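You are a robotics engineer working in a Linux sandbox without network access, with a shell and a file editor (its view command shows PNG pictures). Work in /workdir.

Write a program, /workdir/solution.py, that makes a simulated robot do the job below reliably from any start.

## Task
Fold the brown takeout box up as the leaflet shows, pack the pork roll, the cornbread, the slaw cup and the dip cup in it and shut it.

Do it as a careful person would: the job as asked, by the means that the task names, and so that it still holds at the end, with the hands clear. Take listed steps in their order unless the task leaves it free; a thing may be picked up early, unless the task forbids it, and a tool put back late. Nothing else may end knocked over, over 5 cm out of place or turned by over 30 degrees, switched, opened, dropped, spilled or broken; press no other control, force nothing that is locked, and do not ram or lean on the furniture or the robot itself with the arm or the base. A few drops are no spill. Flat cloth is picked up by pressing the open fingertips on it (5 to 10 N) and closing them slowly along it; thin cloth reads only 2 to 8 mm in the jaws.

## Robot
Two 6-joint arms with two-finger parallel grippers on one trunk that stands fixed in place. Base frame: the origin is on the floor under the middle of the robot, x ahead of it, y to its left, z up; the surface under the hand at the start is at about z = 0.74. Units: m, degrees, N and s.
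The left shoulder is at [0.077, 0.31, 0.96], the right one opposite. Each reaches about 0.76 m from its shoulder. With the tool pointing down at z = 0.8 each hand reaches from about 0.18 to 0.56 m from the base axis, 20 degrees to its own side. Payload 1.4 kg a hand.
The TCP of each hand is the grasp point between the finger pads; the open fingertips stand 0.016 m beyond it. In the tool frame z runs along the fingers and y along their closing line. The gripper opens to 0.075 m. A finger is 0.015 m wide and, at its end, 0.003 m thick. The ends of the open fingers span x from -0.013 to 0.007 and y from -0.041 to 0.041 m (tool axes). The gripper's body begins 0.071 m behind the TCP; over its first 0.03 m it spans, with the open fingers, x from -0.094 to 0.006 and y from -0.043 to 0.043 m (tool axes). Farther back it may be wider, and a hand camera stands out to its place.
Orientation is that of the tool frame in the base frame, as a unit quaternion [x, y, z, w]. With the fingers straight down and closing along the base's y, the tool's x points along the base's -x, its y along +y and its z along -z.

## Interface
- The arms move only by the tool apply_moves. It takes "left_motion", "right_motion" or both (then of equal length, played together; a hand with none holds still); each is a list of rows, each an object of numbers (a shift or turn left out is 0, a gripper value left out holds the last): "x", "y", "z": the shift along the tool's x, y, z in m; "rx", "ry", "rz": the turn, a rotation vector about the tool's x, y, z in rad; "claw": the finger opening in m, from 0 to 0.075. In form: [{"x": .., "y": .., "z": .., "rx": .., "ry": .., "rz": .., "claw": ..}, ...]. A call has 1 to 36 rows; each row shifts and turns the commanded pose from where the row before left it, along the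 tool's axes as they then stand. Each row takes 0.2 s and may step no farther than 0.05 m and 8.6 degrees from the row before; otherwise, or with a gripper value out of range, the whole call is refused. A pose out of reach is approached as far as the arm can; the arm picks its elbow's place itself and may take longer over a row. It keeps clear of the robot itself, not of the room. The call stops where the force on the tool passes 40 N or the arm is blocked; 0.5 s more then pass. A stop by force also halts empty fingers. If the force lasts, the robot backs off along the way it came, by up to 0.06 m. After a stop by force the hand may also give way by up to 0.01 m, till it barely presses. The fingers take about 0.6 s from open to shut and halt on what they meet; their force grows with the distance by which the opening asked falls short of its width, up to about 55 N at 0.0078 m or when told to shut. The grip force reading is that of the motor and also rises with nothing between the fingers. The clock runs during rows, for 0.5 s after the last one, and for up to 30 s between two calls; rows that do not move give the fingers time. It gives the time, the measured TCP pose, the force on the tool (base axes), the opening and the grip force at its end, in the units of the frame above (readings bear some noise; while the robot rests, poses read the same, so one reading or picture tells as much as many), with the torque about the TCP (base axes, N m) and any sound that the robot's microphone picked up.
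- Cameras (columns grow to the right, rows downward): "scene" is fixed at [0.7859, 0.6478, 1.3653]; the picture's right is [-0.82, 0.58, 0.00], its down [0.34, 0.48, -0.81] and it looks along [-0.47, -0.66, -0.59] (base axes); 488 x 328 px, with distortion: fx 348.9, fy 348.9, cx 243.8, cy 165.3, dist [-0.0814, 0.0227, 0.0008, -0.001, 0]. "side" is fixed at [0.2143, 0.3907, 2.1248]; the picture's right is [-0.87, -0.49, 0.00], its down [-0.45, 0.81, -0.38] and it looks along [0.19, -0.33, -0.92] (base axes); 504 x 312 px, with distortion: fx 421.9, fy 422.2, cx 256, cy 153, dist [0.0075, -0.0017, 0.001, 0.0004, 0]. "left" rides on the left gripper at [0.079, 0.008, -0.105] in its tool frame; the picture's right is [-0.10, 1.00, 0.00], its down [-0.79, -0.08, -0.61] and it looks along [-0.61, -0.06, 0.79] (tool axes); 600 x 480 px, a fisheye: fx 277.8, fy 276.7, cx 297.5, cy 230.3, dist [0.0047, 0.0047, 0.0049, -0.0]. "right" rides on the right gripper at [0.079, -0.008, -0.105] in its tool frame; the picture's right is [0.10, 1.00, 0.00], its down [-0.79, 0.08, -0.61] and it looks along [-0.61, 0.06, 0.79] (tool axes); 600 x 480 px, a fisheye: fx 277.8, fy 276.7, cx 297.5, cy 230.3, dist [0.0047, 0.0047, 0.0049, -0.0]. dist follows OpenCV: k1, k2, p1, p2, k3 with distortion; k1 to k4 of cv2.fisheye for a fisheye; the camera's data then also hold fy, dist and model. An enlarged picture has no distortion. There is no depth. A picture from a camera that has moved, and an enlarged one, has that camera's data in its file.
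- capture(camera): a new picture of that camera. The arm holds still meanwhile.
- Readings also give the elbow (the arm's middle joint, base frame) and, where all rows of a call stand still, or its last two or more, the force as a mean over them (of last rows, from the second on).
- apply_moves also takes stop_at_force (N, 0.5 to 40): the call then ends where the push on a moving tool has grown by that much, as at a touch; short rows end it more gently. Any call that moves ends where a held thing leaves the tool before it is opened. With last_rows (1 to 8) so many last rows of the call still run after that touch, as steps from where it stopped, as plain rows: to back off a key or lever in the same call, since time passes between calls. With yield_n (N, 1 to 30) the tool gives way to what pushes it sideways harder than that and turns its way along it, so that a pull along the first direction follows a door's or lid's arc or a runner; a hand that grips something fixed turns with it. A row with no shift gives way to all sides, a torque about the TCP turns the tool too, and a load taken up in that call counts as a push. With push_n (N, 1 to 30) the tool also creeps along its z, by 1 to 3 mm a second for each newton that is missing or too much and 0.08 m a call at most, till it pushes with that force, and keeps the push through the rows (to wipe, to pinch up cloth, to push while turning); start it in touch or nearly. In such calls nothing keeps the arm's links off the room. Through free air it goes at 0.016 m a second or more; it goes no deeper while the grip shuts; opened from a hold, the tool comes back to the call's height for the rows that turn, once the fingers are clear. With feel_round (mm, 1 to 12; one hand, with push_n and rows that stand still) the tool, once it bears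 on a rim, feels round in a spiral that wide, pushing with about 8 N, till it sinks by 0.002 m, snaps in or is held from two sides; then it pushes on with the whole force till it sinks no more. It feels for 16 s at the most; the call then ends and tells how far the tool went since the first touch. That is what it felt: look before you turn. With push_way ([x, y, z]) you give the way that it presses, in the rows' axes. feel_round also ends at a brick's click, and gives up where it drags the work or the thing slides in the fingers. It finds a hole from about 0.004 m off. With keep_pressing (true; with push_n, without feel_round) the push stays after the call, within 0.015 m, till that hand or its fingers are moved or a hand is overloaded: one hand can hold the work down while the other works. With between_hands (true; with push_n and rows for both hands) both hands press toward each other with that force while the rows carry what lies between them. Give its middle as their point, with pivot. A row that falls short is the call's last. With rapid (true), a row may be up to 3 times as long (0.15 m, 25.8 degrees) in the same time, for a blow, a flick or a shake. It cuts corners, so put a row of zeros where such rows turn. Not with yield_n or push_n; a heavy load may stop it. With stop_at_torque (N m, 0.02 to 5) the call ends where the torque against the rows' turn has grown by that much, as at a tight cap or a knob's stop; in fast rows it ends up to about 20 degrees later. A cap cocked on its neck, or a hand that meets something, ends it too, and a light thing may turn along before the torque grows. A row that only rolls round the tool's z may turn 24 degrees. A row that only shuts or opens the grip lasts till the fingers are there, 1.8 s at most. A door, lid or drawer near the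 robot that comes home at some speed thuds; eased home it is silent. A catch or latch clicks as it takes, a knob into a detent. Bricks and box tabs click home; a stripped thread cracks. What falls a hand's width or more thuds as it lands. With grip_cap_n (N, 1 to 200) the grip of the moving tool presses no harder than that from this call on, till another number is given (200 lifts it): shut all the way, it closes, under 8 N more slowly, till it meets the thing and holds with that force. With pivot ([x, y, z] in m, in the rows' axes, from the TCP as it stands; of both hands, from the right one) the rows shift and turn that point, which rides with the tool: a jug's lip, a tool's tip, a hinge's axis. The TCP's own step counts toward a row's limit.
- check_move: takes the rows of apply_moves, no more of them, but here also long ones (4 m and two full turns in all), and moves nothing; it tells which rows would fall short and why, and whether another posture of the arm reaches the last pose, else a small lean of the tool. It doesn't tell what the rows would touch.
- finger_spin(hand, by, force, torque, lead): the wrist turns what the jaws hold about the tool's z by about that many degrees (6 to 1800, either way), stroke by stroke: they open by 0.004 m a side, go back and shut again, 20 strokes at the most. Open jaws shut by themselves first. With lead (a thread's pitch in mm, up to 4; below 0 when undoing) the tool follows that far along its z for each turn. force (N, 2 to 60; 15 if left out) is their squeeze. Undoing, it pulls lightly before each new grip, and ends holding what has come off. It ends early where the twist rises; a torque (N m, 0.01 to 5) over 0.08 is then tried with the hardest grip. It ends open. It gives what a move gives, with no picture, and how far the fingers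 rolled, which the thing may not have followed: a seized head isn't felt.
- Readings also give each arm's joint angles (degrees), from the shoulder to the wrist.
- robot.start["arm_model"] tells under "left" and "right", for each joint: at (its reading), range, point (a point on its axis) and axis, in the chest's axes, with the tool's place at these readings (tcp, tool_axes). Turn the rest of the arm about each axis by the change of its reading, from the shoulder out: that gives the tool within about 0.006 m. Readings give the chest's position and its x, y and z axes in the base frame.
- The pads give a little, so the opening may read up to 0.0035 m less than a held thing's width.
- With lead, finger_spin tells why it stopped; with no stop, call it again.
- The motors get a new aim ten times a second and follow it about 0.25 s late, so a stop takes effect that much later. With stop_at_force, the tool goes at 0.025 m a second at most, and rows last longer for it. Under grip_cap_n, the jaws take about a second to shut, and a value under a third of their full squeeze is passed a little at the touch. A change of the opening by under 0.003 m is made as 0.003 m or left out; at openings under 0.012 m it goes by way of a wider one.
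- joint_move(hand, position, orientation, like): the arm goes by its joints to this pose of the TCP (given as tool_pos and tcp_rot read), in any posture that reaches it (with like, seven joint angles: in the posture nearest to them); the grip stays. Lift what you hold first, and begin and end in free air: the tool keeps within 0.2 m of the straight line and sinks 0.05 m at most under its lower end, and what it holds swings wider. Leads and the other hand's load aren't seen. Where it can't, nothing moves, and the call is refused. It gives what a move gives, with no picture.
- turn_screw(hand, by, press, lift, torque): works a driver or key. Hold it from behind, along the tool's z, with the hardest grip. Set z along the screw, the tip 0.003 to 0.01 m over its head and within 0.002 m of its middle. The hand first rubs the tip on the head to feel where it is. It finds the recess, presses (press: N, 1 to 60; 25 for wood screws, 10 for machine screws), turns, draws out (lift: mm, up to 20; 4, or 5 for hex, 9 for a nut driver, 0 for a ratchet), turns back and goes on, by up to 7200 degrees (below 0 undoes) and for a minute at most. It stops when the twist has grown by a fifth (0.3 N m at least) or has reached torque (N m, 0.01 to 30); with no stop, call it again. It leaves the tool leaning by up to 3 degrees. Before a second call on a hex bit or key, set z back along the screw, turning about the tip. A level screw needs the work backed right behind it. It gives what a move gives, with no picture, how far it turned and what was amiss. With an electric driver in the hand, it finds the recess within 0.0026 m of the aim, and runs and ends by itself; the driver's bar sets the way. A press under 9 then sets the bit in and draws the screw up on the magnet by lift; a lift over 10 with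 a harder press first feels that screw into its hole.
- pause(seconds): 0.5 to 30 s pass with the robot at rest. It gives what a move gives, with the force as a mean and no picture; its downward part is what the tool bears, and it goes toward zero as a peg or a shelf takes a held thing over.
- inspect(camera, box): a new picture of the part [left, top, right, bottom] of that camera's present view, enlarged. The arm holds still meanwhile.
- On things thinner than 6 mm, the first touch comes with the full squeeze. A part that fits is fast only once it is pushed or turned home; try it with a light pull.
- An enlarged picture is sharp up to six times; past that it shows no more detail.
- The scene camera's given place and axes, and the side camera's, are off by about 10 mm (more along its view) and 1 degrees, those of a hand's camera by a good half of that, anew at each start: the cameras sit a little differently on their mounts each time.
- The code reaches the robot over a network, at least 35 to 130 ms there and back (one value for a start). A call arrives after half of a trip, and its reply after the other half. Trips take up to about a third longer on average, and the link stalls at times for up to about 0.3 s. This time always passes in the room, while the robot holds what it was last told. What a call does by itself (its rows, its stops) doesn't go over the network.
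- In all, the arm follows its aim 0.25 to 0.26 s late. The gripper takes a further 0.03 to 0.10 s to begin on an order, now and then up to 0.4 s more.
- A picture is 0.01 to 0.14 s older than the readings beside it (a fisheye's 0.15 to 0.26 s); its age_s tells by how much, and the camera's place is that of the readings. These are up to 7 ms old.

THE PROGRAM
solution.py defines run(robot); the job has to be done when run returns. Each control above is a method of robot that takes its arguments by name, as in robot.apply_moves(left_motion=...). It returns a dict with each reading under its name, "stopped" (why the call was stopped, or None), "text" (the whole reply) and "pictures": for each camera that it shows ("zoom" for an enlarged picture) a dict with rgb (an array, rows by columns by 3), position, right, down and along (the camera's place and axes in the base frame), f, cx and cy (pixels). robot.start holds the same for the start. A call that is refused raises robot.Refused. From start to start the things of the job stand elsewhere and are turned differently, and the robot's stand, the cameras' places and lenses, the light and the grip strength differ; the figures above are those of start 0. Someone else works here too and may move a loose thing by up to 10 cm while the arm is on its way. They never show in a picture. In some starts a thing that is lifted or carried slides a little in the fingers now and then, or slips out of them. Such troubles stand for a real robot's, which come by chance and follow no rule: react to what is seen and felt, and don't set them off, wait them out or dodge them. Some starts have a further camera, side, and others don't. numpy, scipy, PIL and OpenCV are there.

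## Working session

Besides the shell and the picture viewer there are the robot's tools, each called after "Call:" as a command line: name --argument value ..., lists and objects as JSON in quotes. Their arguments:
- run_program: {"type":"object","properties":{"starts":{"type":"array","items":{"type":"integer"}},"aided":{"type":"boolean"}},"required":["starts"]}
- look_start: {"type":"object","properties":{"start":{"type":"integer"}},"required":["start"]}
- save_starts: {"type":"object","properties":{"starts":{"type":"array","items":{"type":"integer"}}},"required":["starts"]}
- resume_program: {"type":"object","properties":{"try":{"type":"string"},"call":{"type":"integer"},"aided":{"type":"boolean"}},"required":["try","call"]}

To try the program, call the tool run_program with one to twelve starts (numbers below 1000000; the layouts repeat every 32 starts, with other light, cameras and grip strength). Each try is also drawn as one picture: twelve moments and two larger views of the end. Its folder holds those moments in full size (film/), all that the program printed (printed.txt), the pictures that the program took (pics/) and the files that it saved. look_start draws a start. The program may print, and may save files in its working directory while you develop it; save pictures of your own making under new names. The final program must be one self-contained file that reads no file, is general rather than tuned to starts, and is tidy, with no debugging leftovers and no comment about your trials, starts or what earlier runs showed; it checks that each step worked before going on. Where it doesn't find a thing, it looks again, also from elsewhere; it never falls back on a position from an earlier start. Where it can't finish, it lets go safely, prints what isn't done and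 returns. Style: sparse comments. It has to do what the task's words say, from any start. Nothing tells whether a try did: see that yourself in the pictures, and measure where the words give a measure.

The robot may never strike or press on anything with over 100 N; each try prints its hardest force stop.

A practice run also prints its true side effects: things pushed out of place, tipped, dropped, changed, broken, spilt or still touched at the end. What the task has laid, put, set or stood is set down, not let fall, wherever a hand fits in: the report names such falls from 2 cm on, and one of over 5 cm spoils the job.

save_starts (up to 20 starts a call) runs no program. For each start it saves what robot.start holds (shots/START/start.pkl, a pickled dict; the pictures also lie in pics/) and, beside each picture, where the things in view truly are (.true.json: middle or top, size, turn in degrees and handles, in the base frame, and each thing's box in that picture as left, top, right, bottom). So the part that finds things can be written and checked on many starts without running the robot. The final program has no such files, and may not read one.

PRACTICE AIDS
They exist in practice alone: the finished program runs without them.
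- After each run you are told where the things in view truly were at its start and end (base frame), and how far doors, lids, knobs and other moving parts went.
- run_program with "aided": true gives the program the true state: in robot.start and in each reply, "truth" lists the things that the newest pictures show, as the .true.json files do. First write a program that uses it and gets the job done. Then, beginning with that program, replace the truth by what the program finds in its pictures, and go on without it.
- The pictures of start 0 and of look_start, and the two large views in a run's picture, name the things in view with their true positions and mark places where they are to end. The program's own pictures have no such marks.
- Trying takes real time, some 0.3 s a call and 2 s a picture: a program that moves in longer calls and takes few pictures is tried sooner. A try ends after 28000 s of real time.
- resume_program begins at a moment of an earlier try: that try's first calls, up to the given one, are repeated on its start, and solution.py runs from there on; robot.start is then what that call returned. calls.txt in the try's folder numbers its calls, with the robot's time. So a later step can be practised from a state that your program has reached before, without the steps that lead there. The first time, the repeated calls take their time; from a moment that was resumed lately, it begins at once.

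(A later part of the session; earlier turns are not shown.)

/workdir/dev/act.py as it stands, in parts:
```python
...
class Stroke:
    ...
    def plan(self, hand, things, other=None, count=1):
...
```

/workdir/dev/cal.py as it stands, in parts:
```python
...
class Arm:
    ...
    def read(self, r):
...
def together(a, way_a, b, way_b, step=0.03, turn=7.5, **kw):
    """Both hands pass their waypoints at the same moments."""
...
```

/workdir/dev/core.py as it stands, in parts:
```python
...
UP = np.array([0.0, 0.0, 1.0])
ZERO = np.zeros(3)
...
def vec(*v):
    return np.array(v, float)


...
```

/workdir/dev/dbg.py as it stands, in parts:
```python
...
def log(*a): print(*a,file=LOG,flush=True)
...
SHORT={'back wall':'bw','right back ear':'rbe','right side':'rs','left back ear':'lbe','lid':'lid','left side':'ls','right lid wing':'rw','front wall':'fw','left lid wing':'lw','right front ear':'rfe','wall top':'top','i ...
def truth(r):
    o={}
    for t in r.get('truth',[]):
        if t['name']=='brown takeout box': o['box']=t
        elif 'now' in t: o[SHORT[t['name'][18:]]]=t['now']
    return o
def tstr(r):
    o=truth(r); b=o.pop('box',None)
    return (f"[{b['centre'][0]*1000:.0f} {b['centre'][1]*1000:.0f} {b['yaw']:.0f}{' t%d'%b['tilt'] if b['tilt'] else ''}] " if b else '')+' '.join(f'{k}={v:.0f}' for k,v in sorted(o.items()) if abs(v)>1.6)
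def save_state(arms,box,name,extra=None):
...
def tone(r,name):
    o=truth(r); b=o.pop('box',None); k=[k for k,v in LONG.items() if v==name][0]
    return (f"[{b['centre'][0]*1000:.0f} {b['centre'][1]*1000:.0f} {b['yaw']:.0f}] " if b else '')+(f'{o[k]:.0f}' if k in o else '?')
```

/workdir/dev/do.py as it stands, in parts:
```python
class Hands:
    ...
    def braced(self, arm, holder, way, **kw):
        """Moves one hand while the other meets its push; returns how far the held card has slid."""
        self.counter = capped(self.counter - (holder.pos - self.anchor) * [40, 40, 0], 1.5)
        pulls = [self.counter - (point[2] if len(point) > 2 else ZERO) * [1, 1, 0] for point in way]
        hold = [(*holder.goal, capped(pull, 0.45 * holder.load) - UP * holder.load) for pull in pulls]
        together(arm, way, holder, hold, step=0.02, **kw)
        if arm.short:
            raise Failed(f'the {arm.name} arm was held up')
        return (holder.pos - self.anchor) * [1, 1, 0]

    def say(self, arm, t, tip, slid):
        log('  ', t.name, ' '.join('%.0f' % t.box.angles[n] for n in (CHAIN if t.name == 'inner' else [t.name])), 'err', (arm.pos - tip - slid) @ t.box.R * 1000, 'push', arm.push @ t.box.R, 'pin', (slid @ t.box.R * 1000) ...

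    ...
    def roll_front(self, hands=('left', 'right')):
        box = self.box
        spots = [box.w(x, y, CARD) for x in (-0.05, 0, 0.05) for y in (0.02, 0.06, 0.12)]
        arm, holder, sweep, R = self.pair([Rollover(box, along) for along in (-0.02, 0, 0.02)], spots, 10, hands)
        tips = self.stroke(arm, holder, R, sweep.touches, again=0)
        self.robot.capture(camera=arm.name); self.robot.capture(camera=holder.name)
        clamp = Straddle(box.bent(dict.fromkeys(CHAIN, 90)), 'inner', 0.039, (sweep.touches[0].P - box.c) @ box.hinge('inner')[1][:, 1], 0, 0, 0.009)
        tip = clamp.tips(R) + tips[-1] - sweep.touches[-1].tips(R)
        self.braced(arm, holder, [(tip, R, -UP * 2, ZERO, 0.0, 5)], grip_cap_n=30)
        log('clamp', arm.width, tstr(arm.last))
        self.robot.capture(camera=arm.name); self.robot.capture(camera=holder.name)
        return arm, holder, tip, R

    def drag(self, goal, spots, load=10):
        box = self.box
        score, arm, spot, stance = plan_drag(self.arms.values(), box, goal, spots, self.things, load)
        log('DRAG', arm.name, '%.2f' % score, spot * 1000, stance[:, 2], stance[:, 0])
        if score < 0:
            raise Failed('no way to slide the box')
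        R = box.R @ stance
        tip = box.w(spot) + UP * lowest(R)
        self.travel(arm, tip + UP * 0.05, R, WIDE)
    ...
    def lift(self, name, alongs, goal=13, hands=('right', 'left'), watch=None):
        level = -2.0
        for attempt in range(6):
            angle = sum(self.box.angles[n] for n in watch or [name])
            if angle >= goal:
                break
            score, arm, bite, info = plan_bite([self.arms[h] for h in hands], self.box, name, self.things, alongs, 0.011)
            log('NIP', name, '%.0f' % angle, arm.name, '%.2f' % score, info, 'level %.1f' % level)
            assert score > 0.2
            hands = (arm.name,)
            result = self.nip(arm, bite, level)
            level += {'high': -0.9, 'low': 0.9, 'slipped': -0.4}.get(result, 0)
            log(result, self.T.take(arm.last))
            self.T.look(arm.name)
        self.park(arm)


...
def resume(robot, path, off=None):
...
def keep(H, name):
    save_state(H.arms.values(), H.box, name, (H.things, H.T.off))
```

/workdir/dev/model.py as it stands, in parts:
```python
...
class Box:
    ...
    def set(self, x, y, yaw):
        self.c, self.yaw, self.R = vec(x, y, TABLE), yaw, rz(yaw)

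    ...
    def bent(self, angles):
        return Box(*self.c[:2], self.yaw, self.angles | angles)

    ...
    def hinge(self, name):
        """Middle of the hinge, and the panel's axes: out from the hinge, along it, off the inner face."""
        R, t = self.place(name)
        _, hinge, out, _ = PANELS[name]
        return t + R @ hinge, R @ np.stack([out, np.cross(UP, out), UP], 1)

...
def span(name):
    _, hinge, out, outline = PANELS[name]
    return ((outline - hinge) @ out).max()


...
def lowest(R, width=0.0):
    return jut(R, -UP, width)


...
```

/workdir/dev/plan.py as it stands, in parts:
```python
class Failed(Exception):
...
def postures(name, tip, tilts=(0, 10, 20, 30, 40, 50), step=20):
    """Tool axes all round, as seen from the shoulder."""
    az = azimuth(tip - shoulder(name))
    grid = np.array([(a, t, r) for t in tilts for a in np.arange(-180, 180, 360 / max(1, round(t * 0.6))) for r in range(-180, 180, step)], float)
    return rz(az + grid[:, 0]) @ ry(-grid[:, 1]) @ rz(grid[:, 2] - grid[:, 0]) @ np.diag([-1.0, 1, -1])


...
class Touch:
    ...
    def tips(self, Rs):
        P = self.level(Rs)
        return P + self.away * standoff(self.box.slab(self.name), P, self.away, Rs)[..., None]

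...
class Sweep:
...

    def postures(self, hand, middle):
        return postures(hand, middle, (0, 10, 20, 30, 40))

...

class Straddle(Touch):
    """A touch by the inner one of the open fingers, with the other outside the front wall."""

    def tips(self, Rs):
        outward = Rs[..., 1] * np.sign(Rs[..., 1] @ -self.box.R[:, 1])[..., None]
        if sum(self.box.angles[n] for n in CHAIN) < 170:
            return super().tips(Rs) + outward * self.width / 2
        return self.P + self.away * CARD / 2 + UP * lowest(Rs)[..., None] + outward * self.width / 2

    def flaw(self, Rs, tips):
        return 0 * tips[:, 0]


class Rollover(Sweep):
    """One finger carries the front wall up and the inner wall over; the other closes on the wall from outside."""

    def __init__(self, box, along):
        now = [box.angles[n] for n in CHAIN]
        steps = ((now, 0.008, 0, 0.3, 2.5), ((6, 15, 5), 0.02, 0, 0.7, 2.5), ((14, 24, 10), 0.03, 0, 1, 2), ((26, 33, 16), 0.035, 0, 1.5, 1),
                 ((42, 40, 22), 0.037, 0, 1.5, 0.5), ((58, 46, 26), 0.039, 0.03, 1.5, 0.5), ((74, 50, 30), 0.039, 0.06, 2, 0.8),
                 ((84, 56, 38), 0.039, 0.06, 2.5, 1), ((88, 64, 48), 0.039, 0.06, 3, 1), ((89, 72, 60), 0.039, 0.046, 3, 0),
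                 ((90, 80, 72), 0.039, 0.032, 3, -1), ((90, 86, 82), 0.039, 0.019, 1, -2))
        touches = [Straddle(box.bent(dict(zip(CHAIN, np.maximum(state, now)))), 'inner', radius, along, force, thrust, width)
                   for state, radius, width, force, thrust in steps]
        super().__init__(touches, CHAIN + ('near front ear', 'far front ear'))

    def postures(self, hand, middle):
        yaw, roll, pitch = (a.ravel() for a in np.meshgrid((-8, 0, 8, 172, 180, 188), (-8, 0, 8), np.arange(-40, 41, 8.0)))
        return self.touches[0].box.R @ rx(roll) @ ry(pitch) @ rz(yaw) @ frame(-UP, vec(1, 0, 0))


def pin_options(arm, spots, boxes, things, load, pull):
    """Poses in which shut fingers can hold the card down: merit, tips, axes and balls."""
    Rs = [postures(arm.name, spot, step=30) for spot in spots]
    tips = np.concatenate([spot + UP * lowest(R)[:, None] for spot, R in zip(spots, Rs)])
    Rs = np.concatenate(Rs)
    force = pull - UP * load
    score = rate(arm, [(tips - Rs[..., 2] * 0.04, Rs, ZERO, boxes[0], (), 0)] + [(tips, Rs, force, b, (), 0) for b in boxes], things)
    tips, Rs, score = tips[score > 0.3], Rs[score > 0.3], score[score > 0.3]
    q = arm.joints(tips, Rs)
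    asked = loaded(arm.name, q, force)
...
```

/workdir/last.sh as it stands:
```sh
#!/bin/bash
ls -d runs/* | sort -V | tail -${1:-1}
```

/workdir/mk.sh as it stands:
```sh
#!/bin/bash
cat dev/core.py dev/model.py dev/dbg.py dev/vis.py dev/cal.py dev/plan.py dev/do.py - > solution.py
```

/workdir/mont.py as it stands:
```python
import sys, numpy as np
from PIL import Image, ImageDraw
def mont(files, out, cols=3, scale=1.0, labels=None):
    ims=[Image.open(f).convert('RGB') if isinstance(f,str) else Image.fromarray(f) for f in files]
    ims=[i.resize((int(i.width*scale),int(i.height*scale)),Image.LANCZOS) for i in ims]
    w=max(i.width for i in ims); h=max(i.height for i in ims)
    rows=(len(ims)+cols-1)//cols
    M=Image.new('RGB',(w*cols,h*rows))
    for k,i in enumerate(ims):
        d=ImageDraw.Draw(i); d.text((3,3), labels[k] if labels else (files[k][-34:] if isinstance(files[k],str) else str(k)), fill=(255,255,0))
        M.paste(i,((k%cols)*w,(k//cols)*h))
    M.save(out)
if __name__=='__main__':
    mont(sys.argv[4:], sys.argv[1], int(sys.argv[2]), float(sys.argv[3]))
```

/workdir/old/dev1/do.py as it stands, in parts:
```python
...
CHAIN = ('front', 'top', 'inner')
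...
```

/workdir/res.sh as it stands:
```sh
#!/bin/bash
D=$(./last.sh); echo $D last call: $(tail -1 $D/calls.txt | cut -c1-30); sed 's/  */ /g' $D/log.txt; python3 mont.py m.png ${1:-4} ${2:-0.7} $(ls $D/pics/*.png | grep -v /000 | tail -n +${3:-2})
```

Call:
resume_program --try "063_start17" --call 309 --aided true

```text
start 17: the program ran to its end; ended at 630 s after 28 calls; force stops 0; side effects: takeout front is still touched; takeout inner is still touched; picture: runs/064_start17/film.png
truly, at the start (base frame, m): brown takeout box middle [0.412, -0.213, 0.741], turned 175.0 degrees; pork roll middle [0.495, 0.037, 0.759], turned -2.0 degrees; brown takeout box inside top [0.412, -0.215, 0.743], turned 175.0 degrees; cornbread middle [0.349, 0.072, 0.757], turned 54.0 degrees; slaw cup middle [0.577, 0.185, 0.76], turned -172.0 degrees; dip cup middle [0.459, 0.211, 0.756], turned 15.0 degrees; brown takeout box right side middle [0.285, -0.203, 0.741], turned to 0.0 degrees (shut 90.0, open 0.0); brown takeout box right front ear middle [0.294, -0.086, 0.741], turned to -0.0 degrees (shut 90.0, open 0.0); brown takeout box front wall middle [0.422, -0.095, 0.741], turned to -0.0 degrees (shut 90.0, open 0.0); brown takeout box wall top middle [0.424, -0.066, 0.741], turned to -0.0 degrees (shut 90.0, open 0.0); brown takeout box right back ear middle [0.275, -0.32, 0.741], turned to 0.0 degrees (shut 90.0, open 0.0); brown takeout box inner wall middle [0.426, -0.036, 0.741], turned to -0.0 degrees (shut 90.0, open 0.0); brown takeout box back wall middle [0.403, -0.331, 0.741], turned to -0.0 degrees (shut 90.0, open 0.0); brown takeout box left side middle [0.54, -0.223, 0.741], turned to 0.0 degrees (shut 90.0, open 0.0);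 brown takeout box left front ear middle [0.549, -0.106, 0.741], turned to -0.0 degrees (shut 90.0, open 0.0); brown takeout box right lid wing middle [0.276, -0.438, 0.741], turned to 0.0 degrees (shut 90.0, open 0.0)
truly, at the end (base frame, m): brown takeout box middle [0.402, -0.246, 0.741], turned 176.0 degrees; pork roll middle [0.495, 0.037, 0.759], turned -2.0 degrees; brown takeout box inside top [0.402, -0.248, 0.743], turned 176.0 degrees; cornbread middle [0.349, 0.072, 0.757], turned 54.0 degrees; slaw cup middle [0.577, 0.185, 0.76], turned -172.0 degrees; dip cup middle [0.459, 0.211, 0.756], turned 15.0 degrees; brown takeout box inner wall middle [0.407, -0.17, 0.779], turned to 133.7 degrees (shut 90.0, open 0.0); brown takeout box front wall middle [0.408, -0.155, 0.768], turned to 89.9 degrees (shut 90.0, open 0.0); brown takeout box wall top middle [0.408, -0.156, 0.798], turned to 15.3 degrees (shut 90.0, open 0.0); brown takeout box back wall middle [0.394, -0.364, 0.742], turned to 0.0 degrees (shut 90.0, open 0.0); brown takeout box right front ear middle [0.336, -0.153, 0.769], turned to 89.6 degrees (shut 90.0, open 0.0); brown takeout box right back ear middle [0.323, -0.332, 0.769], turned to 85.1 degrees (shut 90.0, open 0.0); brown takeout box left back ear middle [0.468, -0.342, 0.769], turned to 84.6 degrees (shut 90.0, open 0.0); brown takeout box left front ear middle [0.481, -0.163, 0.769], turned to 89.6 degrees (shut 90.0, open 0.0); brown takeout box right side middle [0.3, -0.239, 0.768], turned to 88.8 degrees (shut 90.0, open 0.0); brown takeout box left side middle [0.504, -0.253, 0.768], turned to 88.8 degrees (shut 90.0, open 0.0)
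truly, parts that move: brown takeout box right side turns from 90 (shut) to 0 (open) degrees: 0 at the start, 0 to 94.2 on the way, 88.8 at the end; brown takeout box right front ear turns from 90 (shut) to 0 (open) degrees: -0 at the start, -36.6 to 149.9 on the way, 89.6 at the end; brown takeout box front wall turns from 90 (shut) to 0 (open) degrees: -0 at the start, -0.1 to 90.5 on the way, 89.9 at the end; brown takeout box wall top turns from 90 (shut) to 0 (open) degrees: -0 at the start, -0.6 to 18.9 on the way, 15.3 at the end; brown takeout box right back ear turns from 90 (shut) to 0 (open) degrees: 0 at the start, -36.7 to 149.2 on the way, 85.1 at the end; brown takeout box inner wall turns from 90 (shut) to 0 (open) degrees: -0 at the start, -0.1 to 133.7 on the way, 133.7 at the end; brown takeout box back wall turns from 90 (shut) to 0 (open) degrees: -0 at the start, -1.2 to 0.1 on the way, 0 at the end; brown takeout box left side turns from 90 (shut) to 0 (open) degrees: 0 at the start, 0 to 158 on the way, 88.8 at the end
```

```bash
cd /workdir && ./res.sh 3 0.6 4 | cut -c1-170
```

```text
runs/064_start17 last call: 337 629.9 s capture
NIP inner 0 right 0.44 [ 0. -24. 1. 40.] level -2.0
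 press A (-10.8 2.7 4.0) B (66.2 2.7 1.5) phi -1.9 w 75.0 F [-1. -1. 10.] [402 -249 176] 0
 close 6 A (-10.4 0.6 3.5) B (48.3 0.8 1.5) phi -2.1 w 56.8 F [ 3. -2. 10.] [403 -245 176] -0
 top 2 A (-10.2 1.8 1.2) B (30.9 2.2 36.4) phi 40.5 w 52.1 F [-2. 1. 16.] [403 -245 176] 33
lifted [402 -246 176] iw=11 lbe=85 lfe=84 ls=89 rbe=85 rfe=86 rs=88
LOOK [402 -246 176] iw=11 lbe=85 lfe=84 ls=89 rbe=85 rfe=86 rs=88
plan 0.95 left inner [72. 99. 96.] z [-0.4 0.1 -0.9] x [ 0.9 0.2 -0.4] pin [ 0. 60.] [ 0. -0.3 -0.9] t 2
 inner -0 0 11 err [-2.3 1.5 0.3] push [0.7 2.1 1.5] pin [-0.1 -1.1] [402 -246 176] iw=10 lbe=85 lfe=84 ls=89 rbe=85 rfe=86 rs=88
 inner 6 15 11 err [-1.9 -3.3 -6.4] push [2.2 1.8 4.2] pin [-0.1 -1. ] [402 -246 176] iw=14 lbe=85 lfe=84 ls=89 rbe=85 rfe=86 rs=88 top=2
 inner 14 24 11 err [-1.8 -7.7 -4.9] push [2.7 2.3 4.2] pin [-0.1 -0.8] [402 -246 176] fw=8 iw=22 lbe=85 lfe=84 ls=89 rbe=85 rfe=86 rs=88 top=7
 inner 26 33 16 err [-0.7 -2.4 7.2] push [ 0.2 4. -2.4] pin [-0.2 -0.8] [402 -246 176] fw=25 iw=33 lbe=85 lfe=84 ls=89 rbe=85 rfe=86 rs=88 top=14
 inner 42 40 22 err [-0.6 -0.1 2.4] push [ 0.1 3.7 -2.6] pin [-0.1 -0.5] [402 -246 176] fw=36 iw=52 lbe=85 lfe=84 ls=89 rbe=85 rfe=86 rs=88 top=19
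 inner 58 46 26 err [0.1 7.4 1.5] push [ 0.2 2.2 -2.7] pin [-0.2 -0.2] [402 -246 176] fw=60 iw=58 lbe=85 lfe=86 ls=88 rbe=85 rfe=87 rs=88 top=18
 inner 74 50 30 err [-0.2 6.3 3.6] push [-0.1 1.4 -4.1] pin [-0.1 0.2] [402 -246 176] fw=80 iw=57 lbe=85 lfe=89 ls=87 rbe=85 rfe=89 rs=88 top=17
 inner 84 56 38 err [-0. 4.6 2.5] push [ 0. 0. -4.5] pin [-0.3 1.3] [402 -246 176] fw=90 iw=67 lbe=85 lfe=90 ls=87 rbe=85 rfe=90 rs=88 top=18
 inner 88 64 48 err [-0.8 -3.2 -3.1] push [-0.3 0. -5.2] pin [-0.2 2.2] [402 -246 176] fw=90 iw=97 lbe=85 lfe=90 ls=87 rbe=85 rfe=90 rs=88 top=18
 inner 89 72 60 err [-0.3 1.6 -4.5] push [ 0.2 -0.6 -3. ] pin [-0.1 2.4] [402 -246 176] fw=86 iw=115 lbe=85 lfe=89 ls=87 rbe=85 rfe=89 rs=88 top=16
NOTE stopped in row 2 (left hand): the held thing left the tool; the commanded pose is now the measured one
FAIL the left arm was held upTraceback (most recent call last):
  File "/workdir/mont.py", line 14, in <module>
    mont(sys.argv[4:], sys.argv[1], int(sys.argv[2]), float(sys.argv[3]))
    ~~~~^^^^^^^^^^^^^^^^^^^^^^^^^^^^^^^^^^^^^^^^^^^^^^^^^^^^^^^^^^^^^^^^^
  File "/workdir/mont.py", line 6, in mont
    w=max(i.width for i in ims); h=max(i.height for i in ims)
ValueError: max() iterable argument is empty
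```

```bash
cd /workdir && grep -n capture runs/064_start17/calls.txt | tail -3 | cut -c1-50; sed -n '317,322p' runs/064_start17/calls.txt | cut -c1-60; python3 - <<'E'
s=open('/workdir/dev/do.py').read()
s=s.replace('''        together(arm, way, holder, hold, step=0.02, **kw)
        if arm.short:
            raise Failed(f'the {arm.name} arm was held up')
''','''        together(arm, way, holder, hold, step=0.02, **kw)
        for _ in range(3):
            if 'left the tool' in (arm.last['stopped'] or ''):
                together(arm, way[-1:], holder, hold[-1:], step=0.02, **kw)
        if arm.short:
            raise Failed(f'the {arm.name} arm was held up')
''')
a=s.index("        self.robot.capture(camera=arm.name); self.robot.capture(camera=holder.name)\n        clamp"); b=s.index("    def drag(")
s=s[:a]+'''        clamp = Straddle(box.bent(dict.fromkeys(CHAIN, 90)), 'inner', 0.039, (sweep.touches[0].P - box.c) @ box.hinge('inner')[1][:, 1], 0, 0, 0.009)
        tip = clamp.tips(R) + tips[-1] - sweep.touches[-1].tips(R)
        self.robot.capture(camera=arm.name)
        self.braced(arm, holder, [(tip, R, ZERO, ZERO, 0.0, 6)], grip_cap_n=30)
        log('clamp', arm.width, (arm.pos - tip) @ box.R * 1000, tstr(arm.last))
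        self.robot.capture(camera=arm.name); self.robot.capture(camera=holder.name)
        self.braced(arm, holder, [(tip, R, -UP * 8, ZERO, None, 6)], grip_cap_n=30)
        log('down', arm.width, (arm.pos - tip) @ box.R * 1000, tstr(arm.last))
        return arm, holder, tip, R

'''+s[b:]
open('/workdir/dev/do.py','w').write(s)
E
./mk.sh <<'E'
def run(robot):
    H,L,R,B=resume(robot,'/workdir/runs/064_start17/s5.pkl')
    try:
        arm,holder,tip,Rr=H.roll_front()
        keep(H,'s6')
        H.braced(arm,holder,[(tip,Rr,ZERO,ZERO,None,2),(tip,Rr,ZERO,ZERO,0.04,5)])
        log('open',tstr(arm.last))
        robot.capture(camera=arm.name); robot.capture(camera=holder.name)
    except (Failed,AssertionError) as e:
        log('FAIL',e)
    robot.capture(camera='scene')
E
```

```text
309:309 587.9 s capture
317:317 602.4 s capture
337:337 629.9 s capture
317 602.4 s capture
318 605.2 s apply_moves
319 608.6 s apply_moves
320 609.6 s apply_moves
321 610.4 s apply_moves
322 611.8 s apply_moves
```

Call:
resume_program --try "064_start17" --call 318 --aided true

```text
start 17: the program ran to its end; ended at 641 s after 30 calls; force stops 0; side effects: takeout is still touched; takeout front is still touched; takeout roll is still touched; takeout inner is still touched; picture: runs/065_start17/film.png
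truly, at the start (base frame, m): brown takeout box middle [0.412, -0.213, 0.741], turned 175.0 degrees; pork roll middle [0.495, 0.037, 0.759], turned -2.0 degrees; brown takeout box inside top [0.412, -0.215, 0.743], turned 175.0 degrees; cornbread middle [0.349, 0.072, 0.757], turned 54.0 degrees; slaw cup middle [0.577, 0.185, 0.76], turned -172.0 degrees; dip cup middle [0.459, 0.211, 0.756], turned 15.0 degrees; brown takeout box right side middle [0.285, -0.203, 0.741], turned to 0.0 degrees (shut 90.0, open 0.0); brown takeout box right front ear middle [0.294, -0.086, 0.741], turned to -0.0 degrees (shut 90.0, open 0.0); brown takeout box front wall middle [0.422, -0.095, 0.741], turned to -0.0 degrees (shut 90.0, open 0.0); brown takeout box wall top middle [0.424, -0.066, 0.741], turned to -0.0 degrees (shut 90.0, open 0.0); brown takeout box right back ear middle [0.275, -0.32, 0.741], turned to 0.0 degrees (shut 90.0, open 0.0); brown takeout box inner wall middle [0.426, -0.036, 0.741], turned to -0.0 degrees (shut 90.0, open 0.0); brown takeout box back wall middle [0.403, -0.331, 0.741], turned to -0.0 degrees (shut 90.0, open 0.0); brown takeout box left side middle [0.54, -0.223, 0.741], turned to 0.0 degrees (shut 90.0, open 0.0); brown takeout box left front ear middle [0.549, -0.106, 0.741], turned to -0.0 degrees (shut 90.0, open 0.0); brown takeout box right lid wing middle [0.276, -0.438, 0.741], turned to 0.0 degrees (shut 90.0, open 0.0)
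truly, at the end (base frame, m): brown takeout box middle [0.406, -0.25, 0.741], turned -178.0 degrees; pork roll middle [0.495, 0.037, 0.759], turned -2.0 degrees; brown takeout box inside top [0.406, -0.252, 0.743], turned -178.0 degrees; cornbread middle [0.349, 0.072, 0.757], turned 54.0 degrees; slaw cup middle [0.577, 0.185, 0.76], turned -172.0 degrees; dip cup middle [0.459, 0.211, 0.756], turned 15.0 degrees; brown takeout box inner wall middle [0.403, -0.166, 0.793], turned to 115.7 degrees (shut 90.0, open 0.0); brown takeout box front wall middle [0.403, -0.15, 0.767], turned to 72.5 degrees (shut 90.0, open 0.0); brown takeout box wall top middle [0.403, -0.142, 0.796], turned to 3.5 degrees (shut 90.0, open 0.0); brown takeout box back wall middle [0.41, -0.368, 0.741], turned to 0.1 degrees (shut 90.0, open 0.0); brown takeout box right front ear middle [0.331, -0.163, 0.768], turned to 88.5 degrees (shut 90.0, open 0.0); brown takeout box right back ear middle [0.336, -0.343, 0.768], turned to 84.9 degrees (shut 90.0, open 0.0); brown takeout box left front ear middle [0.476, -0.159, 0.768], turned to 88.5 degrees (shut 90.0, open 0.0); brown takeout box left back ear middle [0.481, -0.339, 0.768], turned to 84.4 degrees (shut 90.0, open 0.0); brown takeout box right side middle [0.304, -0.253, 0.768], turned to 89.7 degrees (shut 90.0, open 0.0); brown takeout box left side middle [0.508, -0.247, 0.768], turned to 89.7 degrees (shut 90.0, open 0.0)
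truly, parts that move: brown takeout box right side turns from 90 (shut) to 0 (open) degrees: 0 at the start, 0 to 89.7 on the way, 89.7 at the end; brown takeout box right front ear turns from 90 (shut) to 0 (open) degrees: -0 at the start, -0 to 90.1 on the way, 88.5 at the end; brown takeout box front wall turns from 90 (shut) to 0 (open) degrees: -0 at the start, -0.1 to 90.5 on the way, 72.5 at the end; brown takeout box wall top turns from 90 (shut) to 0 (open) degrees: -0 at the start, -0.1 to 23.3 on the way, 3.5 at the end; brown takeout box right back ear turns from 90 (shut) to 0 (open) degrees: 0 at the start, 0 to 85.2 on the way, 84.9 at the end; brown takeout box inner wall turns from 90 (shut) to 0 (open) degrees: -0 at the start, -0.1 to 124.3 on the way, 115.7 at the end; brown takeout box back wall turns from 90 (shut) to 0 (open) degrees: -0 at the start, -1.6 to 0.1 on the way, 0.1 at the end; brown takeout box left side turns from 90 (shut) to 0 (open) degrees: 0 at the start, 0 to 89.7 on the way, 89.7 at the end
```

```bash
cd /workdir && ./res.sh 3 0.8 1 | cut -c1-170 | tail -n +10
```

```text
 inner 84 56 38 err [-0.7 -0.7 -0.6] push [ 0.1 1. -4.7] pin [0.3 0.8] [402 -246 176] fw=90 iw=66 lbe=85 lfe=90 ls=88 rbe=85 rfe=90 rs=88 top=23
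 inner 88 64 48 err [-0.6 -5.9 1.7] push [-0.3 1. -5.8] pin [0. 2.8] [402 -246 176] fw=90 iw=89 lbe=85 lfe=90 ls=88 rbe=85 rfe=90 rs=88 top=23
NOTE stopped in row 2 (left hand): the held thing left the tool; the commanded pose is now the measured one
 inner 89 72 60 err [ 5.9 0.7 -9.2] push [ 0.4 -0.3 -3.1] pin [-2. 4.5] [406 -250 -178] fw=74 iw=111 lbe=84 lfe=88 ls=89 rbe=85 rfe=88 rs=89 top=8
 inner 90 80 72 err [ 4.6 1.5 -1. ] push [-0.6 -0.4 -4.1] pin [-2. 4.6] [406 -250 -178] fw=74 iw=113 lbe=84 lfe=88 ls=89 rbe=85 rfe=88 rs=89 top=6
 inner 90 86 82 err [5.7 7.5 2. ] push [-1.9 1.5 -5.7] pin [-1.9 3.3] [406 -250 -178] fw=74 iw=115 lbe=84 lfe=89 ls=90 rbe=85 rfe=89 rs=90 top=5
clamp 0.0462 [5.1 8.2 4.4] [406 -250 -178] fw=73 iw=115 lbe=84 lfe=88 ls=90 rbe=85 rfe=88 rs=90 top=4
down 0.0462 [7.6 7.9 1.5] [406 -250 -178] fw=73 iw=116 lbe=84 lfe=88 ls=90 rbe=85 rfe=88 rs=90 top=4
open [406 -250 -178] fw=72 iw=116 lbe=84 lfe=88 ls=90 rbe=85 rfe=88 rs=90 top=4
```

View /workdir/m.png

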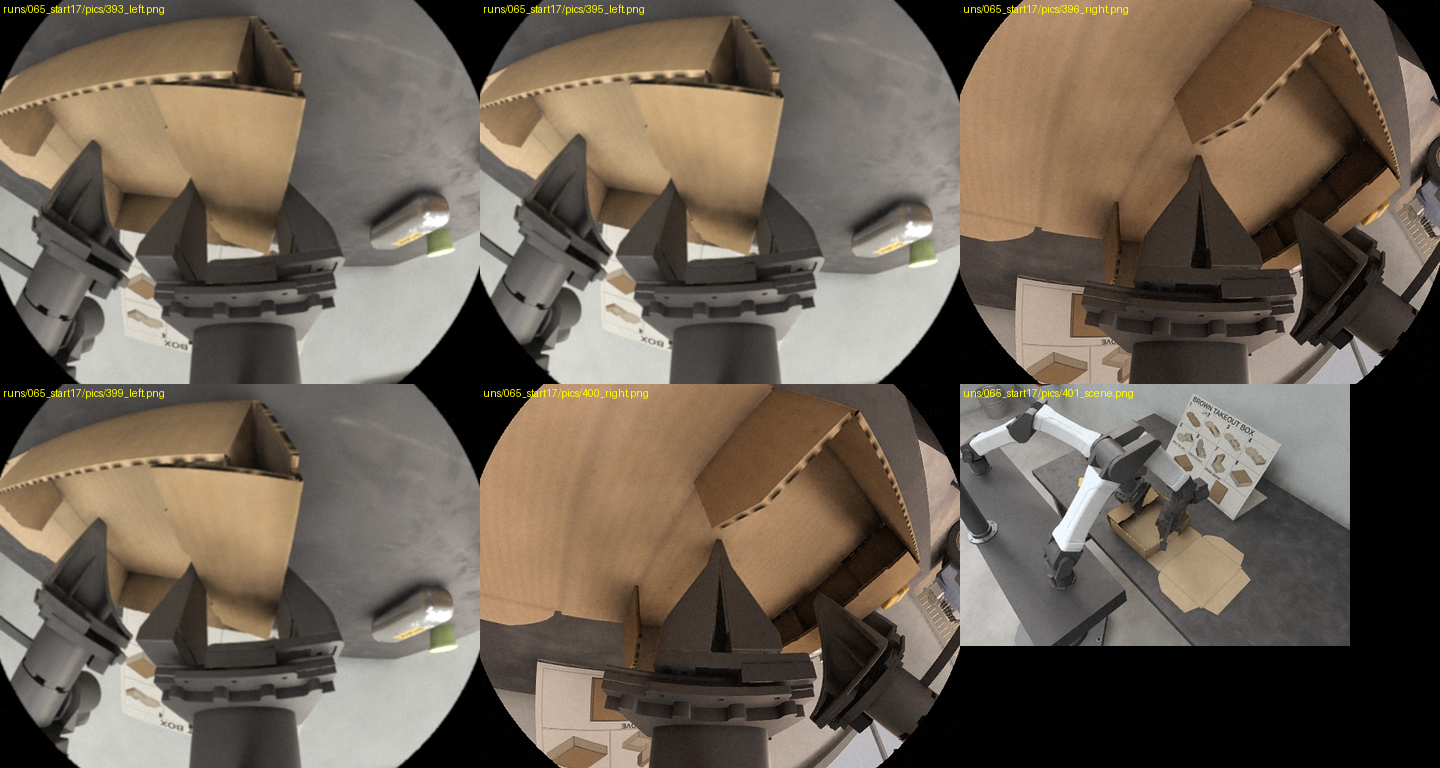

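```bash
cd /workdir && python3 - <<'E'
s=open('/workdir/dev/plan.py').read()
a=s.index("class Straddle(Touch):"); b=s.index("    def postures(self, hand, middle):\n        yaw, roll")
s=s[:a]+'''class Straddle(Touch):
    """A touch by the inner one of the open fingers, with the other outside the front wall."""

    def outward(self, Rs):
        return Rs[..., 1] * np.sign(Rs[..., 1] @ -self.box.R[:, 1])[..., None] * self.width / 2

    def tips(self, Rs):
        return super().tips(Rs) + self.outward(Rs)

    def flaw(self, Rs, tips):
        return 0 * tips[:, 0]


class Saddle(Straddle):
    """The fingers astride the upright front wall, the inner tip that far inside it and below its top."""

    def __init__(self, box, along, inside, below, width, load):
        slope = np.degrees(np.arctan2(below + 0.005, inside - 0.005))
        super().__init__(box.bent({'front': 90, 'top': 60, 'inner': min(120, 30 + slope)}), 'inner', 0.03, along, 0, 0, width)
        O, M = self.box.hinge('front')
        self.P, self.force = O + M @ vec(span('front') - below, along, inside), -UP * load

    def tips(self, Rs):
        return self.P + UP * lowest(Rs)[..., None] + self.outward(Rs)


class Rollover(Sweep):
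    """One finger carries the front wall up and the inner wall over; the other closes on the wall from outside."""

    def __init__(self, box, along):
        now = [box.angles[n] for n in CHAIN]
        rising = ((now, 0.008, 0, 0.3, 2.5), ((4, 8, 12), 0.018, 0, 0.7, 2.5), ((12, 16, 20), 0.026, 0, 1, 2), ((25, 24, 28), 0.03, 0, 1.5, 1.5),
                  ((42, 30, 36), 0.032, 0, 1.5, 1), ((60, 33, 42), 0.032, 0.03, 2, 0.5), ((78, 36, 45), 0.031, 0.052, 2.5, 0.5))
        touches = [Straddle(box.bent(dict(zip(CHAIN, np.maximum(state, now)))), 'inner', radius, along, force, thrust, width)
                   for state, radius, width, force, thrust in rising]
        sinking = ((34, -7, 52, 3), (31, 5, 43, 4), (28, 16, 33, 5), (24, 27, 27, 5), (20, 35, 21, 4))
        touches += [Saddle(box, along, inside / 1000, below / 1000, width / 1000, load) for inside, below, width, load in sinking]
        self.clamp = Saddle(box, along, 0.0085, 0.036, 0.01, 0)
        super().__init__(touches, CHAIN + ('near front ear', 'far front ear'))

'''+s[b:]
open('/workdir/dev/plan.py','w').write(s)
s=open('/workdir/dev/do.py').read()
a=s.index("        clamp = Straddle"); b=s.index("        self.robot.capture(camera=arm.name)\n        self.braced(arm, holder, [(tip, R, ZERO, ZERO, 0.0, 6)]")
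s=s[:a]+"        tip = sweep.clamp.tips(R) + tips[-1] - sweep.touches[-1].tips(R)\n"+s[b:]
open('/workdir/dev/do.py','w').write(s)
s=open('/workdir/dev/dbg.py').read()
s=s.replace("for k,v in sorted(o.items()) if abs(v)>1.6)","for k,v in sorted(o.items()) if abs(v)>1.6 and k not in HIDE)").replace("def truth(r):","HIDE=set()\ndef truth(r):")
open('/workdir/dev/dbg.py','w').write(s)
E
./mk.sh <<'E'
def run(robot):
    H,L,R,B=resume(robot,'/workdir/runs/064_start17/s5.pkl'); HIDE.update(('lbe','rbe','rs','rfe'))
    try:
        arm,holder,tip,Rr=H.roll_front()
        keep(H,'s6')
        H.braced(arm,holder,[(tip,Rr,ZERO,ZERO,None,2),(tip,Rr,ZERO,ZERO,0.04,5)])
        log('open',tstr(arm.last))
        robot.capture(camera=arm.name); robot.capture(camera=holder.name)
    except (Failed,AssertionError) as e:
        log('FAIL',e)
    robot.capture(camera='scene')
E
```

```text
(no output)
```

Call:
resume_program --try "064_start17" --call 318 --aided true

```text
start 17: the program ran to its end; ended at 638 s after 29 calls; force stops 0; side effects: takeout is still touched; takeout inner is still touched; picture: runs/066_start17/film.png
truly, at the start (base frame, m): brown takeout box middle [0.412, -0.213, 0.741], turned 175.0 degrees; pork roll middle [0.495, 0.037, 0.759], turned -2.0 degrees; brown takeout box inside top [0.412, -0.215, 0.743], turned 175.0 degrees; cornbread middle [0.349, 0.072, 0.757], turned 54.0 degrees; slaw cup middle [0.577, 0.185, 0.76], turned -172.0 degrees; dip cup middle [0.459, 0.211, 0.756], turned 15.0 degrees; brown takeout box right side middle [0.285, -0.203, 0.741], turned to 0.0 degrees (shut 90.0, open 0.0); brown takeout box right front ear middle [0.294, -0.086, 0.741], turned to -0.0 degrees (shut 90.0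, open 0.0); brown takeout box front wall middle [0.422, -0.095, 0.741], turned to -0.0 degrees (shut 90.0, open 0.0); brown takeout box wall top middle [0.424, -0.066, 0.741], turned to -0.0 degrees (shut 90.0, open 0.0); brown takeout box right back ear middle [0.275, -0.32, 0.741], turned to 0.0 degrees (shut 90.0, open 0.0); brown takeout box inner wall middle [0.426, -0.036, 0.741], turned to -0.0 degrees (shut 90.0, open 0.0); brown takeout box back wall middle [0.403, -0.331, 0.741], turned to -0.0 degrees (shut 90.0, open 0.0); brown takeout box left side middle [0.54, -0.223, 0.741], turned to 0.0 degrees (shut 90.0, open 0.0); brown takeout box left front ear middle [0.549, -0.106, 0.741], turned to -0.0 degrees (shut 90.0, open 0.0); brown takeout box right lid wing middle [0.276, -0.438, 0.741], turned to 0.0 degrees (shut 90.0, open 0.0)
truly, at the end (base frame, m): brown takeout box middle [0.402, -0.246, 0.741], turned 176.0 degrees; pork roll middle [0.495, 0.037, 0.759], turned -2.0 degrees; brown takeout box inside top [0.402, -0.248, 0.743], turned 176.0 degrees; cornbread middle [0.349, 0.072, 0.757], turned 54.0 degrees; slaw cup middle [0.577, 0.185, 0.76], turned -172.0 degrees; dip cup middle [0.459, 0.211, 0.756], turned 15.0 degrees; brown takeout box inner wall middle [0.407, -0.173, 0.784], turned to 107.3 degrees (shut 90.0, open 0.0); brown takeout box wall top middle [0.409, -0.152, 0.798], turned to 27.2 degrees (shut 90.0, open 0.0); brown takeout box front wall middle [0.409, -0.153, 0.768], turned to 85.2 degrees (shut 90.0, open 0.0); brown takeout box back wall middle [0.394, -0.364, 0.741], turned to 0.0 degrees (shut 90.0, open 0.0); brown takeout box right front ear middle [0.336, -0.153, 0.769], turned to 89.2 degrees (shut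 90.0, open 0.0); brown takeout box left back ear middle [0.468, -0.342, 0.769], turned to 84.6 degrees (shut 90.0, open 0.0); brown takeout box right back ear middle [0.323, -0.332, 0.769], turned to 85.1 degrees (shut 90.0, open 0.0); brown takeout box left front ear middle [0.481, -0.163, 0.769], turned to 89.2 degrees (shut 90.0, open 0.0); brown takeout box left side middle [0.504, -0.254, 0.768], turned to 88.4 degrees (shut 90.0, open 0.0); brown takeout box right side middle [0.3, -0.239, 0.768], turned to 88.8 degrees (shut 90.0, open 0.0)
truly, parts that move: brown takeout box right side turns from 90 (shut) to 0 (open) degrees: 0 at the start, 0 to 88.8 on the way, 88.8 at the end; brown takeout box right front ear turns from 90 (shut) to 0 (open) degrees: -0 at the start, -0 to 90 on the way, 89.2 at the end; brown takeout box front wall turns from 90 (shut) to 0 (open) degrees: -0 at the start, -0.1 to 90.5 on the way, 85.2 at the end; brown takeout box wall top turns from 90 (shut) to 0 (open) degrees: -0 at the start, -0.2 to 41.5 on the way, 27.2 at the end; brown takeout box right back ear turns from 90 (shut) to 0 (open) degrees: 0 at the start, 0 to 85.1 on the way, 85.1 at the end; brown takeout box inner wall turns from 90 (shut) to 0 (open) degrees: -0 at the start, -0 to 132 on the way, 107.3 at the end; brown takeout box back wall turns from 90 (shut) to 0 (open) degrees: -0 at the start, -0 to 0.1 on the way, 0 at the end; brown takeout box left side turns from 90 (shut) to 0 (open) degrees: 0 at the start, 0 to 88.9 on the way, 88.4 at the end
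```

```bash
cd /workdir && ./res.sh 3 0.7 1 | cut -c1-170
```

```text
runs/066_start17 last call: 347 638.2 s capture
plan 0.95 left inner [69. 99. 96.] z [-0.4 0.1 -0.9] x [ 0.9 0.2 -0.4] pin [ 0. 60.] [ 0. -0.3 -0.9] t 2
 inner -0 0 11 err [ 0.7 2.1 -1.9] push [0.5 1.8 2. ] pin [ 0.1 -1.8] [402 -246 176] iw=11 lfe=84 ls=89
 inner 4 8 12 err [ 1.1 0. -6.4] push [1.7 1.4 4.6] pin [ 0.1 -1.8] [402 -246 176] iw=13 lfe=84 ls=89
 inner 12 16 20 err [ 1.6 -7.1 -6. ] push [1.7 2.1 4.1] pin [ 0.1 -1.6] [402 -246 176] fw=7 iw=20 lfe=84 ls=89 top=6
 inner 25 24 28 err [ 1.8 -8.4 1.9] push [-0.4 4.2 -2.2] pin [ 0.1 -1.4] [402 -246 176] fw=17 iw=36 lfe=84 ls=89 top=15
 inner 42 30 36 err [ 2.1 -3.8 -5. ] push [-0.1 3.3 -1.2] pin [ 0. -1.1] [402 -246 176] fw=24 iw=66 lfe=84 ls=89 top=20
 inner 60 33 42 err [2.3 8.5 2. ] push [-0.5 2.6 -2.1] pin [-0.1 -1. ] [402 -246 176] fw=57 iw=69 lfe=86 ls=88 top=17
 inner 78 36 45 err [1.2 9.5 3.8] push [-0.9 1.5 -3.3] pin [-0. -0.5] [402 -246 176] fw=78 iw=67 lfe=88 ls=87 top=16
 inner 90 60 26 err [0.6 6.2 4. ] push [-0.8 0.8 -4.2] pin [ 0.1 -0.1] [402 -246 176] fw=87 iw=72 lfe=89 ls=87 top=16
 inner 90 60 51 err [-0.7 7.8 6.6] push [-2.1 1.6 -7.5] pin [ 0.1 -0.1] [402 -246 176] fw=90 iw=81 lfe=90 ls=87 top=16
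 inner 90 60 72 err [ 0. 0.3 -4.9] push [-1.3 1.1 -6.4] pin [0.1 0. ] [402 -246 176] fw=89 iw=121 lfe=90 ls=87 top=16
 inner 90 60 89 err [-0.6 -0.9 -0.9] push [-1.5 1.6 -7.5] pin [0.1 0. ] [402 -246 176] fw=90 iw=132 lfe=90 ls=88 top=16
 inner 90 60 99 err [ 0.9 -0.4 5.8] push [-2.3 2.6 -8.4] pin [-0. 0.] [402 -246 176] fw=90 iw=132 lfe=90 ls=88 top=21
clamp 0.0157 [ 0.4 -0.9 6.9] [402 -246 176] fw=90 iw=128 lfe=90 ls=88 top=37
down 0.0146 [ 2.4 -1.6 4.5] [402 -246 176] fw=90 iw=127 lfe=90 ls=88 top=42
open [402 -246 176] fw=85 iw=107 lfe=89 ls=88 top=27
```

View /workdir/m.png

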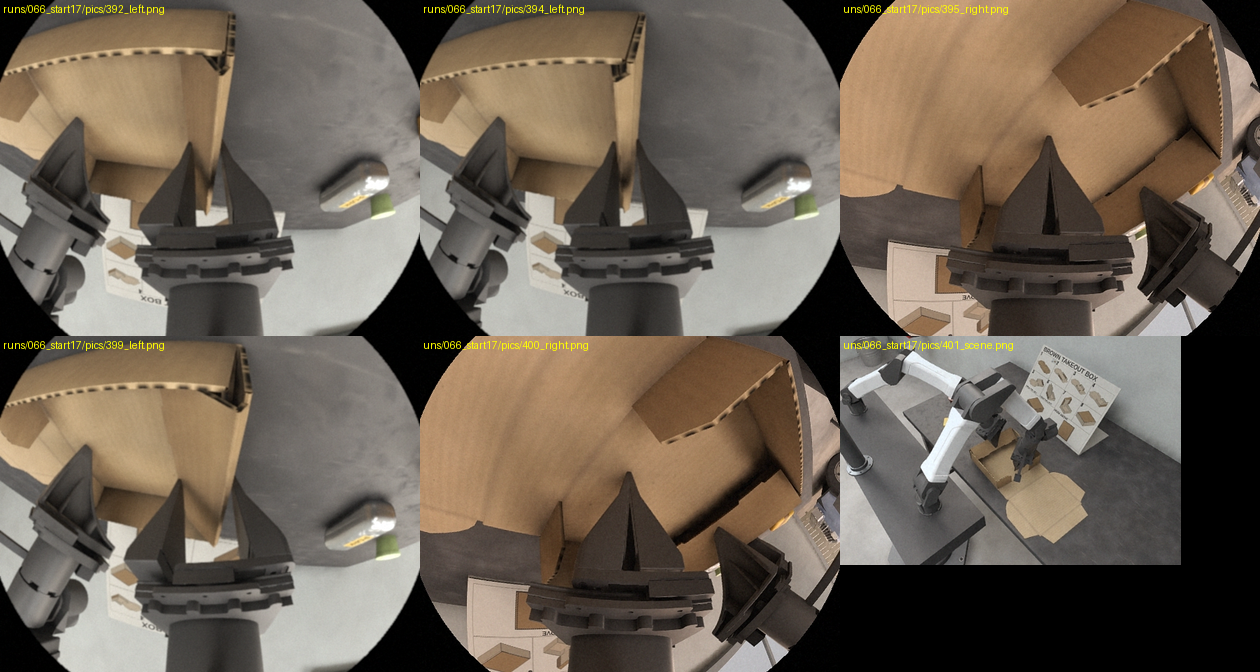

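```bash
cd /workdir
python3 - <<'E'
s=open('/workdir/dev/model.py').read()
s=s.replace("    return ((outline - hinge) @ out).max()\n","    return ((outline - hinge) @ out).max() + (span('inner') if name == 'top' else 0)\n")
open('/workdir/dev/model.py','w').write(s)
s=open('/workdir/dev/do.py').read()
s=s.replace("self.things, alongs, 0.011)","self.things, alongs, 0.009 if name == 'top' else 0.011)")
open('/workdir/dev/do.py','w').write(s)
s=open('/workdir/dev/dbg.py').read()
s=s.replace("(f'{o[k]:.0f}' if k in o else '?')","(f'{o[k]:.0f}' if k in o else '?')+(' iw %s fw %s'%(o.get('iw'),o.get('fw')) if name=='top' else '')")
open('/workdir/dev/dbg.py','w').write(s)
E
./mk.sh <<'E'
def run(robot):
    H,L,R,B=resume(robot,'/workdir/runs/063_start17/s3.pkl'); HIDE.update(('lbe','rbe','rs','rfe'))
    try:
        H.lift('top',(-0.02,0,0.02),goal=5.5,watch=CHAIN)
        keep(H,'s5')
        arm,holder,tip,Rr=H.roll_front()
        keep(H,'s6')
        H.braced(arm,holder,[(tip,Rr,ZERO,ZERO,None,2),(tip,Rr,ZERO,ZERO,0.04,5)])
        log('open',tstr(arm.last))
        robot.capture(camera=arm.name); robot.capture(camera=holder.name)
    except (Failed,AssertionError) as e:
        log('FAIL',e)
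    robot.capture(camera='scene')
E
```

```text
(no output)
```

Call:
resume_program --try "063_start17" --call 309 --aided true

```text
start 17: the program ran to its end; ended at 639 s after 40 calls; force stops 0; side effects: takeout is still touched; picture: runs/067_start17/film.png
truly, at the start (base frame, m): brown takeout box middle [0.412, -0.213, 0.741], turned 175.0 degrees; pork roll middle [0.495, 0.037, 0.759], turned -2.0 degrees; brown takeout box inside top [0.412, -0.215, 0.743], turned 175.0 degrees; cornbread middle [0.349, 0.072, 0.757], turned 54.0 degrees; slaw cup middle [0.577, 0.185, 0.76], turned -172.0 degrees; dip cup middle [0.459, 0.211, 0.756], turned 15.0 degrees; brown takeout box right side middle [0.285, -0.203, 0.741], turned to 0.0 degrees (shut 90.0, open 0.0); brown takeout box right front ear middle [0.294, -0.086, 0.741], turned to -0.0 degrees (shut 90.0, open 0.0); brown takeout box front wall middle [0.422, -0.095, 0.741], turned to -0.0 degrees (shut 90.0, open 0.0); brown takeout box wall top middle [0.424, -0.066, 0.741], turned to -0.0 degrees (shut 90.0, open 0.0); brown takeout box right back ear middle [0.275, -0.32, 0.741], turned to 0.0 degrees (shut 90.0, open 0.0); brown takeout box inner wall middle [0.426, -0.036, 0.741], turned to -0.0 degrees (shut 90.0, open 0.0); brown takeout box back wall middle [0.403, -0.331, 0.741], turned to -0.0 degrees (shut 90.0, open 0.0); brown takeout box left side middle [0.54, -0.223, 0.741], turned to 0.0 degrees (shut 90.0, open 0.0); brown takeout box left front ear middle [0.549, -0.106, 0.741], turned to -0.0 degrees (shut 90.0, open 0.0); brown takeout box right lid wing middle [0.276, -0.438, 0.741], turned to 0.0 degrees (shut 90.0, open 0.0)
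truly, at the end (base frame, m): brown takeout box middle [0.403, -0.246, 0.741], turned 176.0 degrees; pork roll middle [0.495, 0.037, 0.759], turned -2.0 degrees; brown takeout box inside top [0.403, -0.248, 0.743], turned 176.0 degrees; cornbread middle [0.349, 0.072, 0.757], turned 54.0 degrees; slaw cup middle [0.577, 0.185, 0.76], turned -172.0 degrees; dip cup middle [0.459, 0.211, 0.756], turned 15.0 degrees; brown takeout box front wall middle [0.411, -0.128, 0.742], turned to -0.0 degrees (shut 90.0, open 0.0); brown takeout box back wall middle [0.394, -0.364, 0.741], turned to 0.1 degrees (shut 90.0, open 0.0); brown takeout box right front ear middle [0.336, -0.151, 0.769], turned to 85.7 degrees (shut 90.0, open 0.0); brown takeout box wall top middle [0.413, -0.099, 0.744], turned to 37.3 degrees (shut 90.0, open 0.0); brown takeout box right back ear middle [0.323, -0.331, 0.769], turned to 85.1 degrees (shut 90.0, open 0.0); brown takeout box left back ear middle [0.469, -0.342, 0.769], turned to 84.7 degrees (shut 90.0, open 0.0); brown takeout box inner wall middle [0.415, -0.075, 0.761], turned to -1.1 degrees (shut 90.0, open 0.0); brown takeout box left front ear middle [0.482, -0.16, 0.769], turned to 84.0 degrees (shut 90.0, open 0.0); brown takeout box right side middle [0.301, -0.239, 0.768], turned to 88.3 degrees (shut 90.0, open 0.0); brown takeout box left side middle [0.504, -0.253, 0.768], turned to 88.9 degrees (shut 90.0, open 0.0)
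truly, parts that move: brown takeout box right side turns from 90 (shut) to 0 (open) degrees: 0 at the start, 0 to 88.3 on the way, 88.3 at the end; brown takeout box right front ear turns from 90 (shut) to 0 (open) degrees: -0 at the start, -0 to 85.8 on the way, 85.7 at the end; brown takeout box front wall turns from 90 (shut) to 0 (open) degrees: -0 at the start, -0.1 to 11.8 on the way, -0 at the end; brown takeout box wall top turns from 90 (shut) to 0 (open) degrees: -0 at the start, -0.1 to 40.8 on the way, 37.3 at the end; brown takeout box right back ear turns from 90 (shut) to 0 (open) degrees: 0 at the start, 0 to 85.2 on the way, 85.1 at the end; brown takeout box inner wall turns from 90 (shut) to 0 (open) degrees: -0 at the start, -1.3 to 14.3 on the way, -1.1 at the end; brown takeout box back wall turns from 90 (shut) to 0 (open) degrees: -0 at the start, -0.1 to 0.1 on the way, 0.1 at the end; brown takeout box left side turns from 90 (shut) to 0 (open) degrees: 0 at the start, 0 to 89 on the way, 88.9 at the end
```

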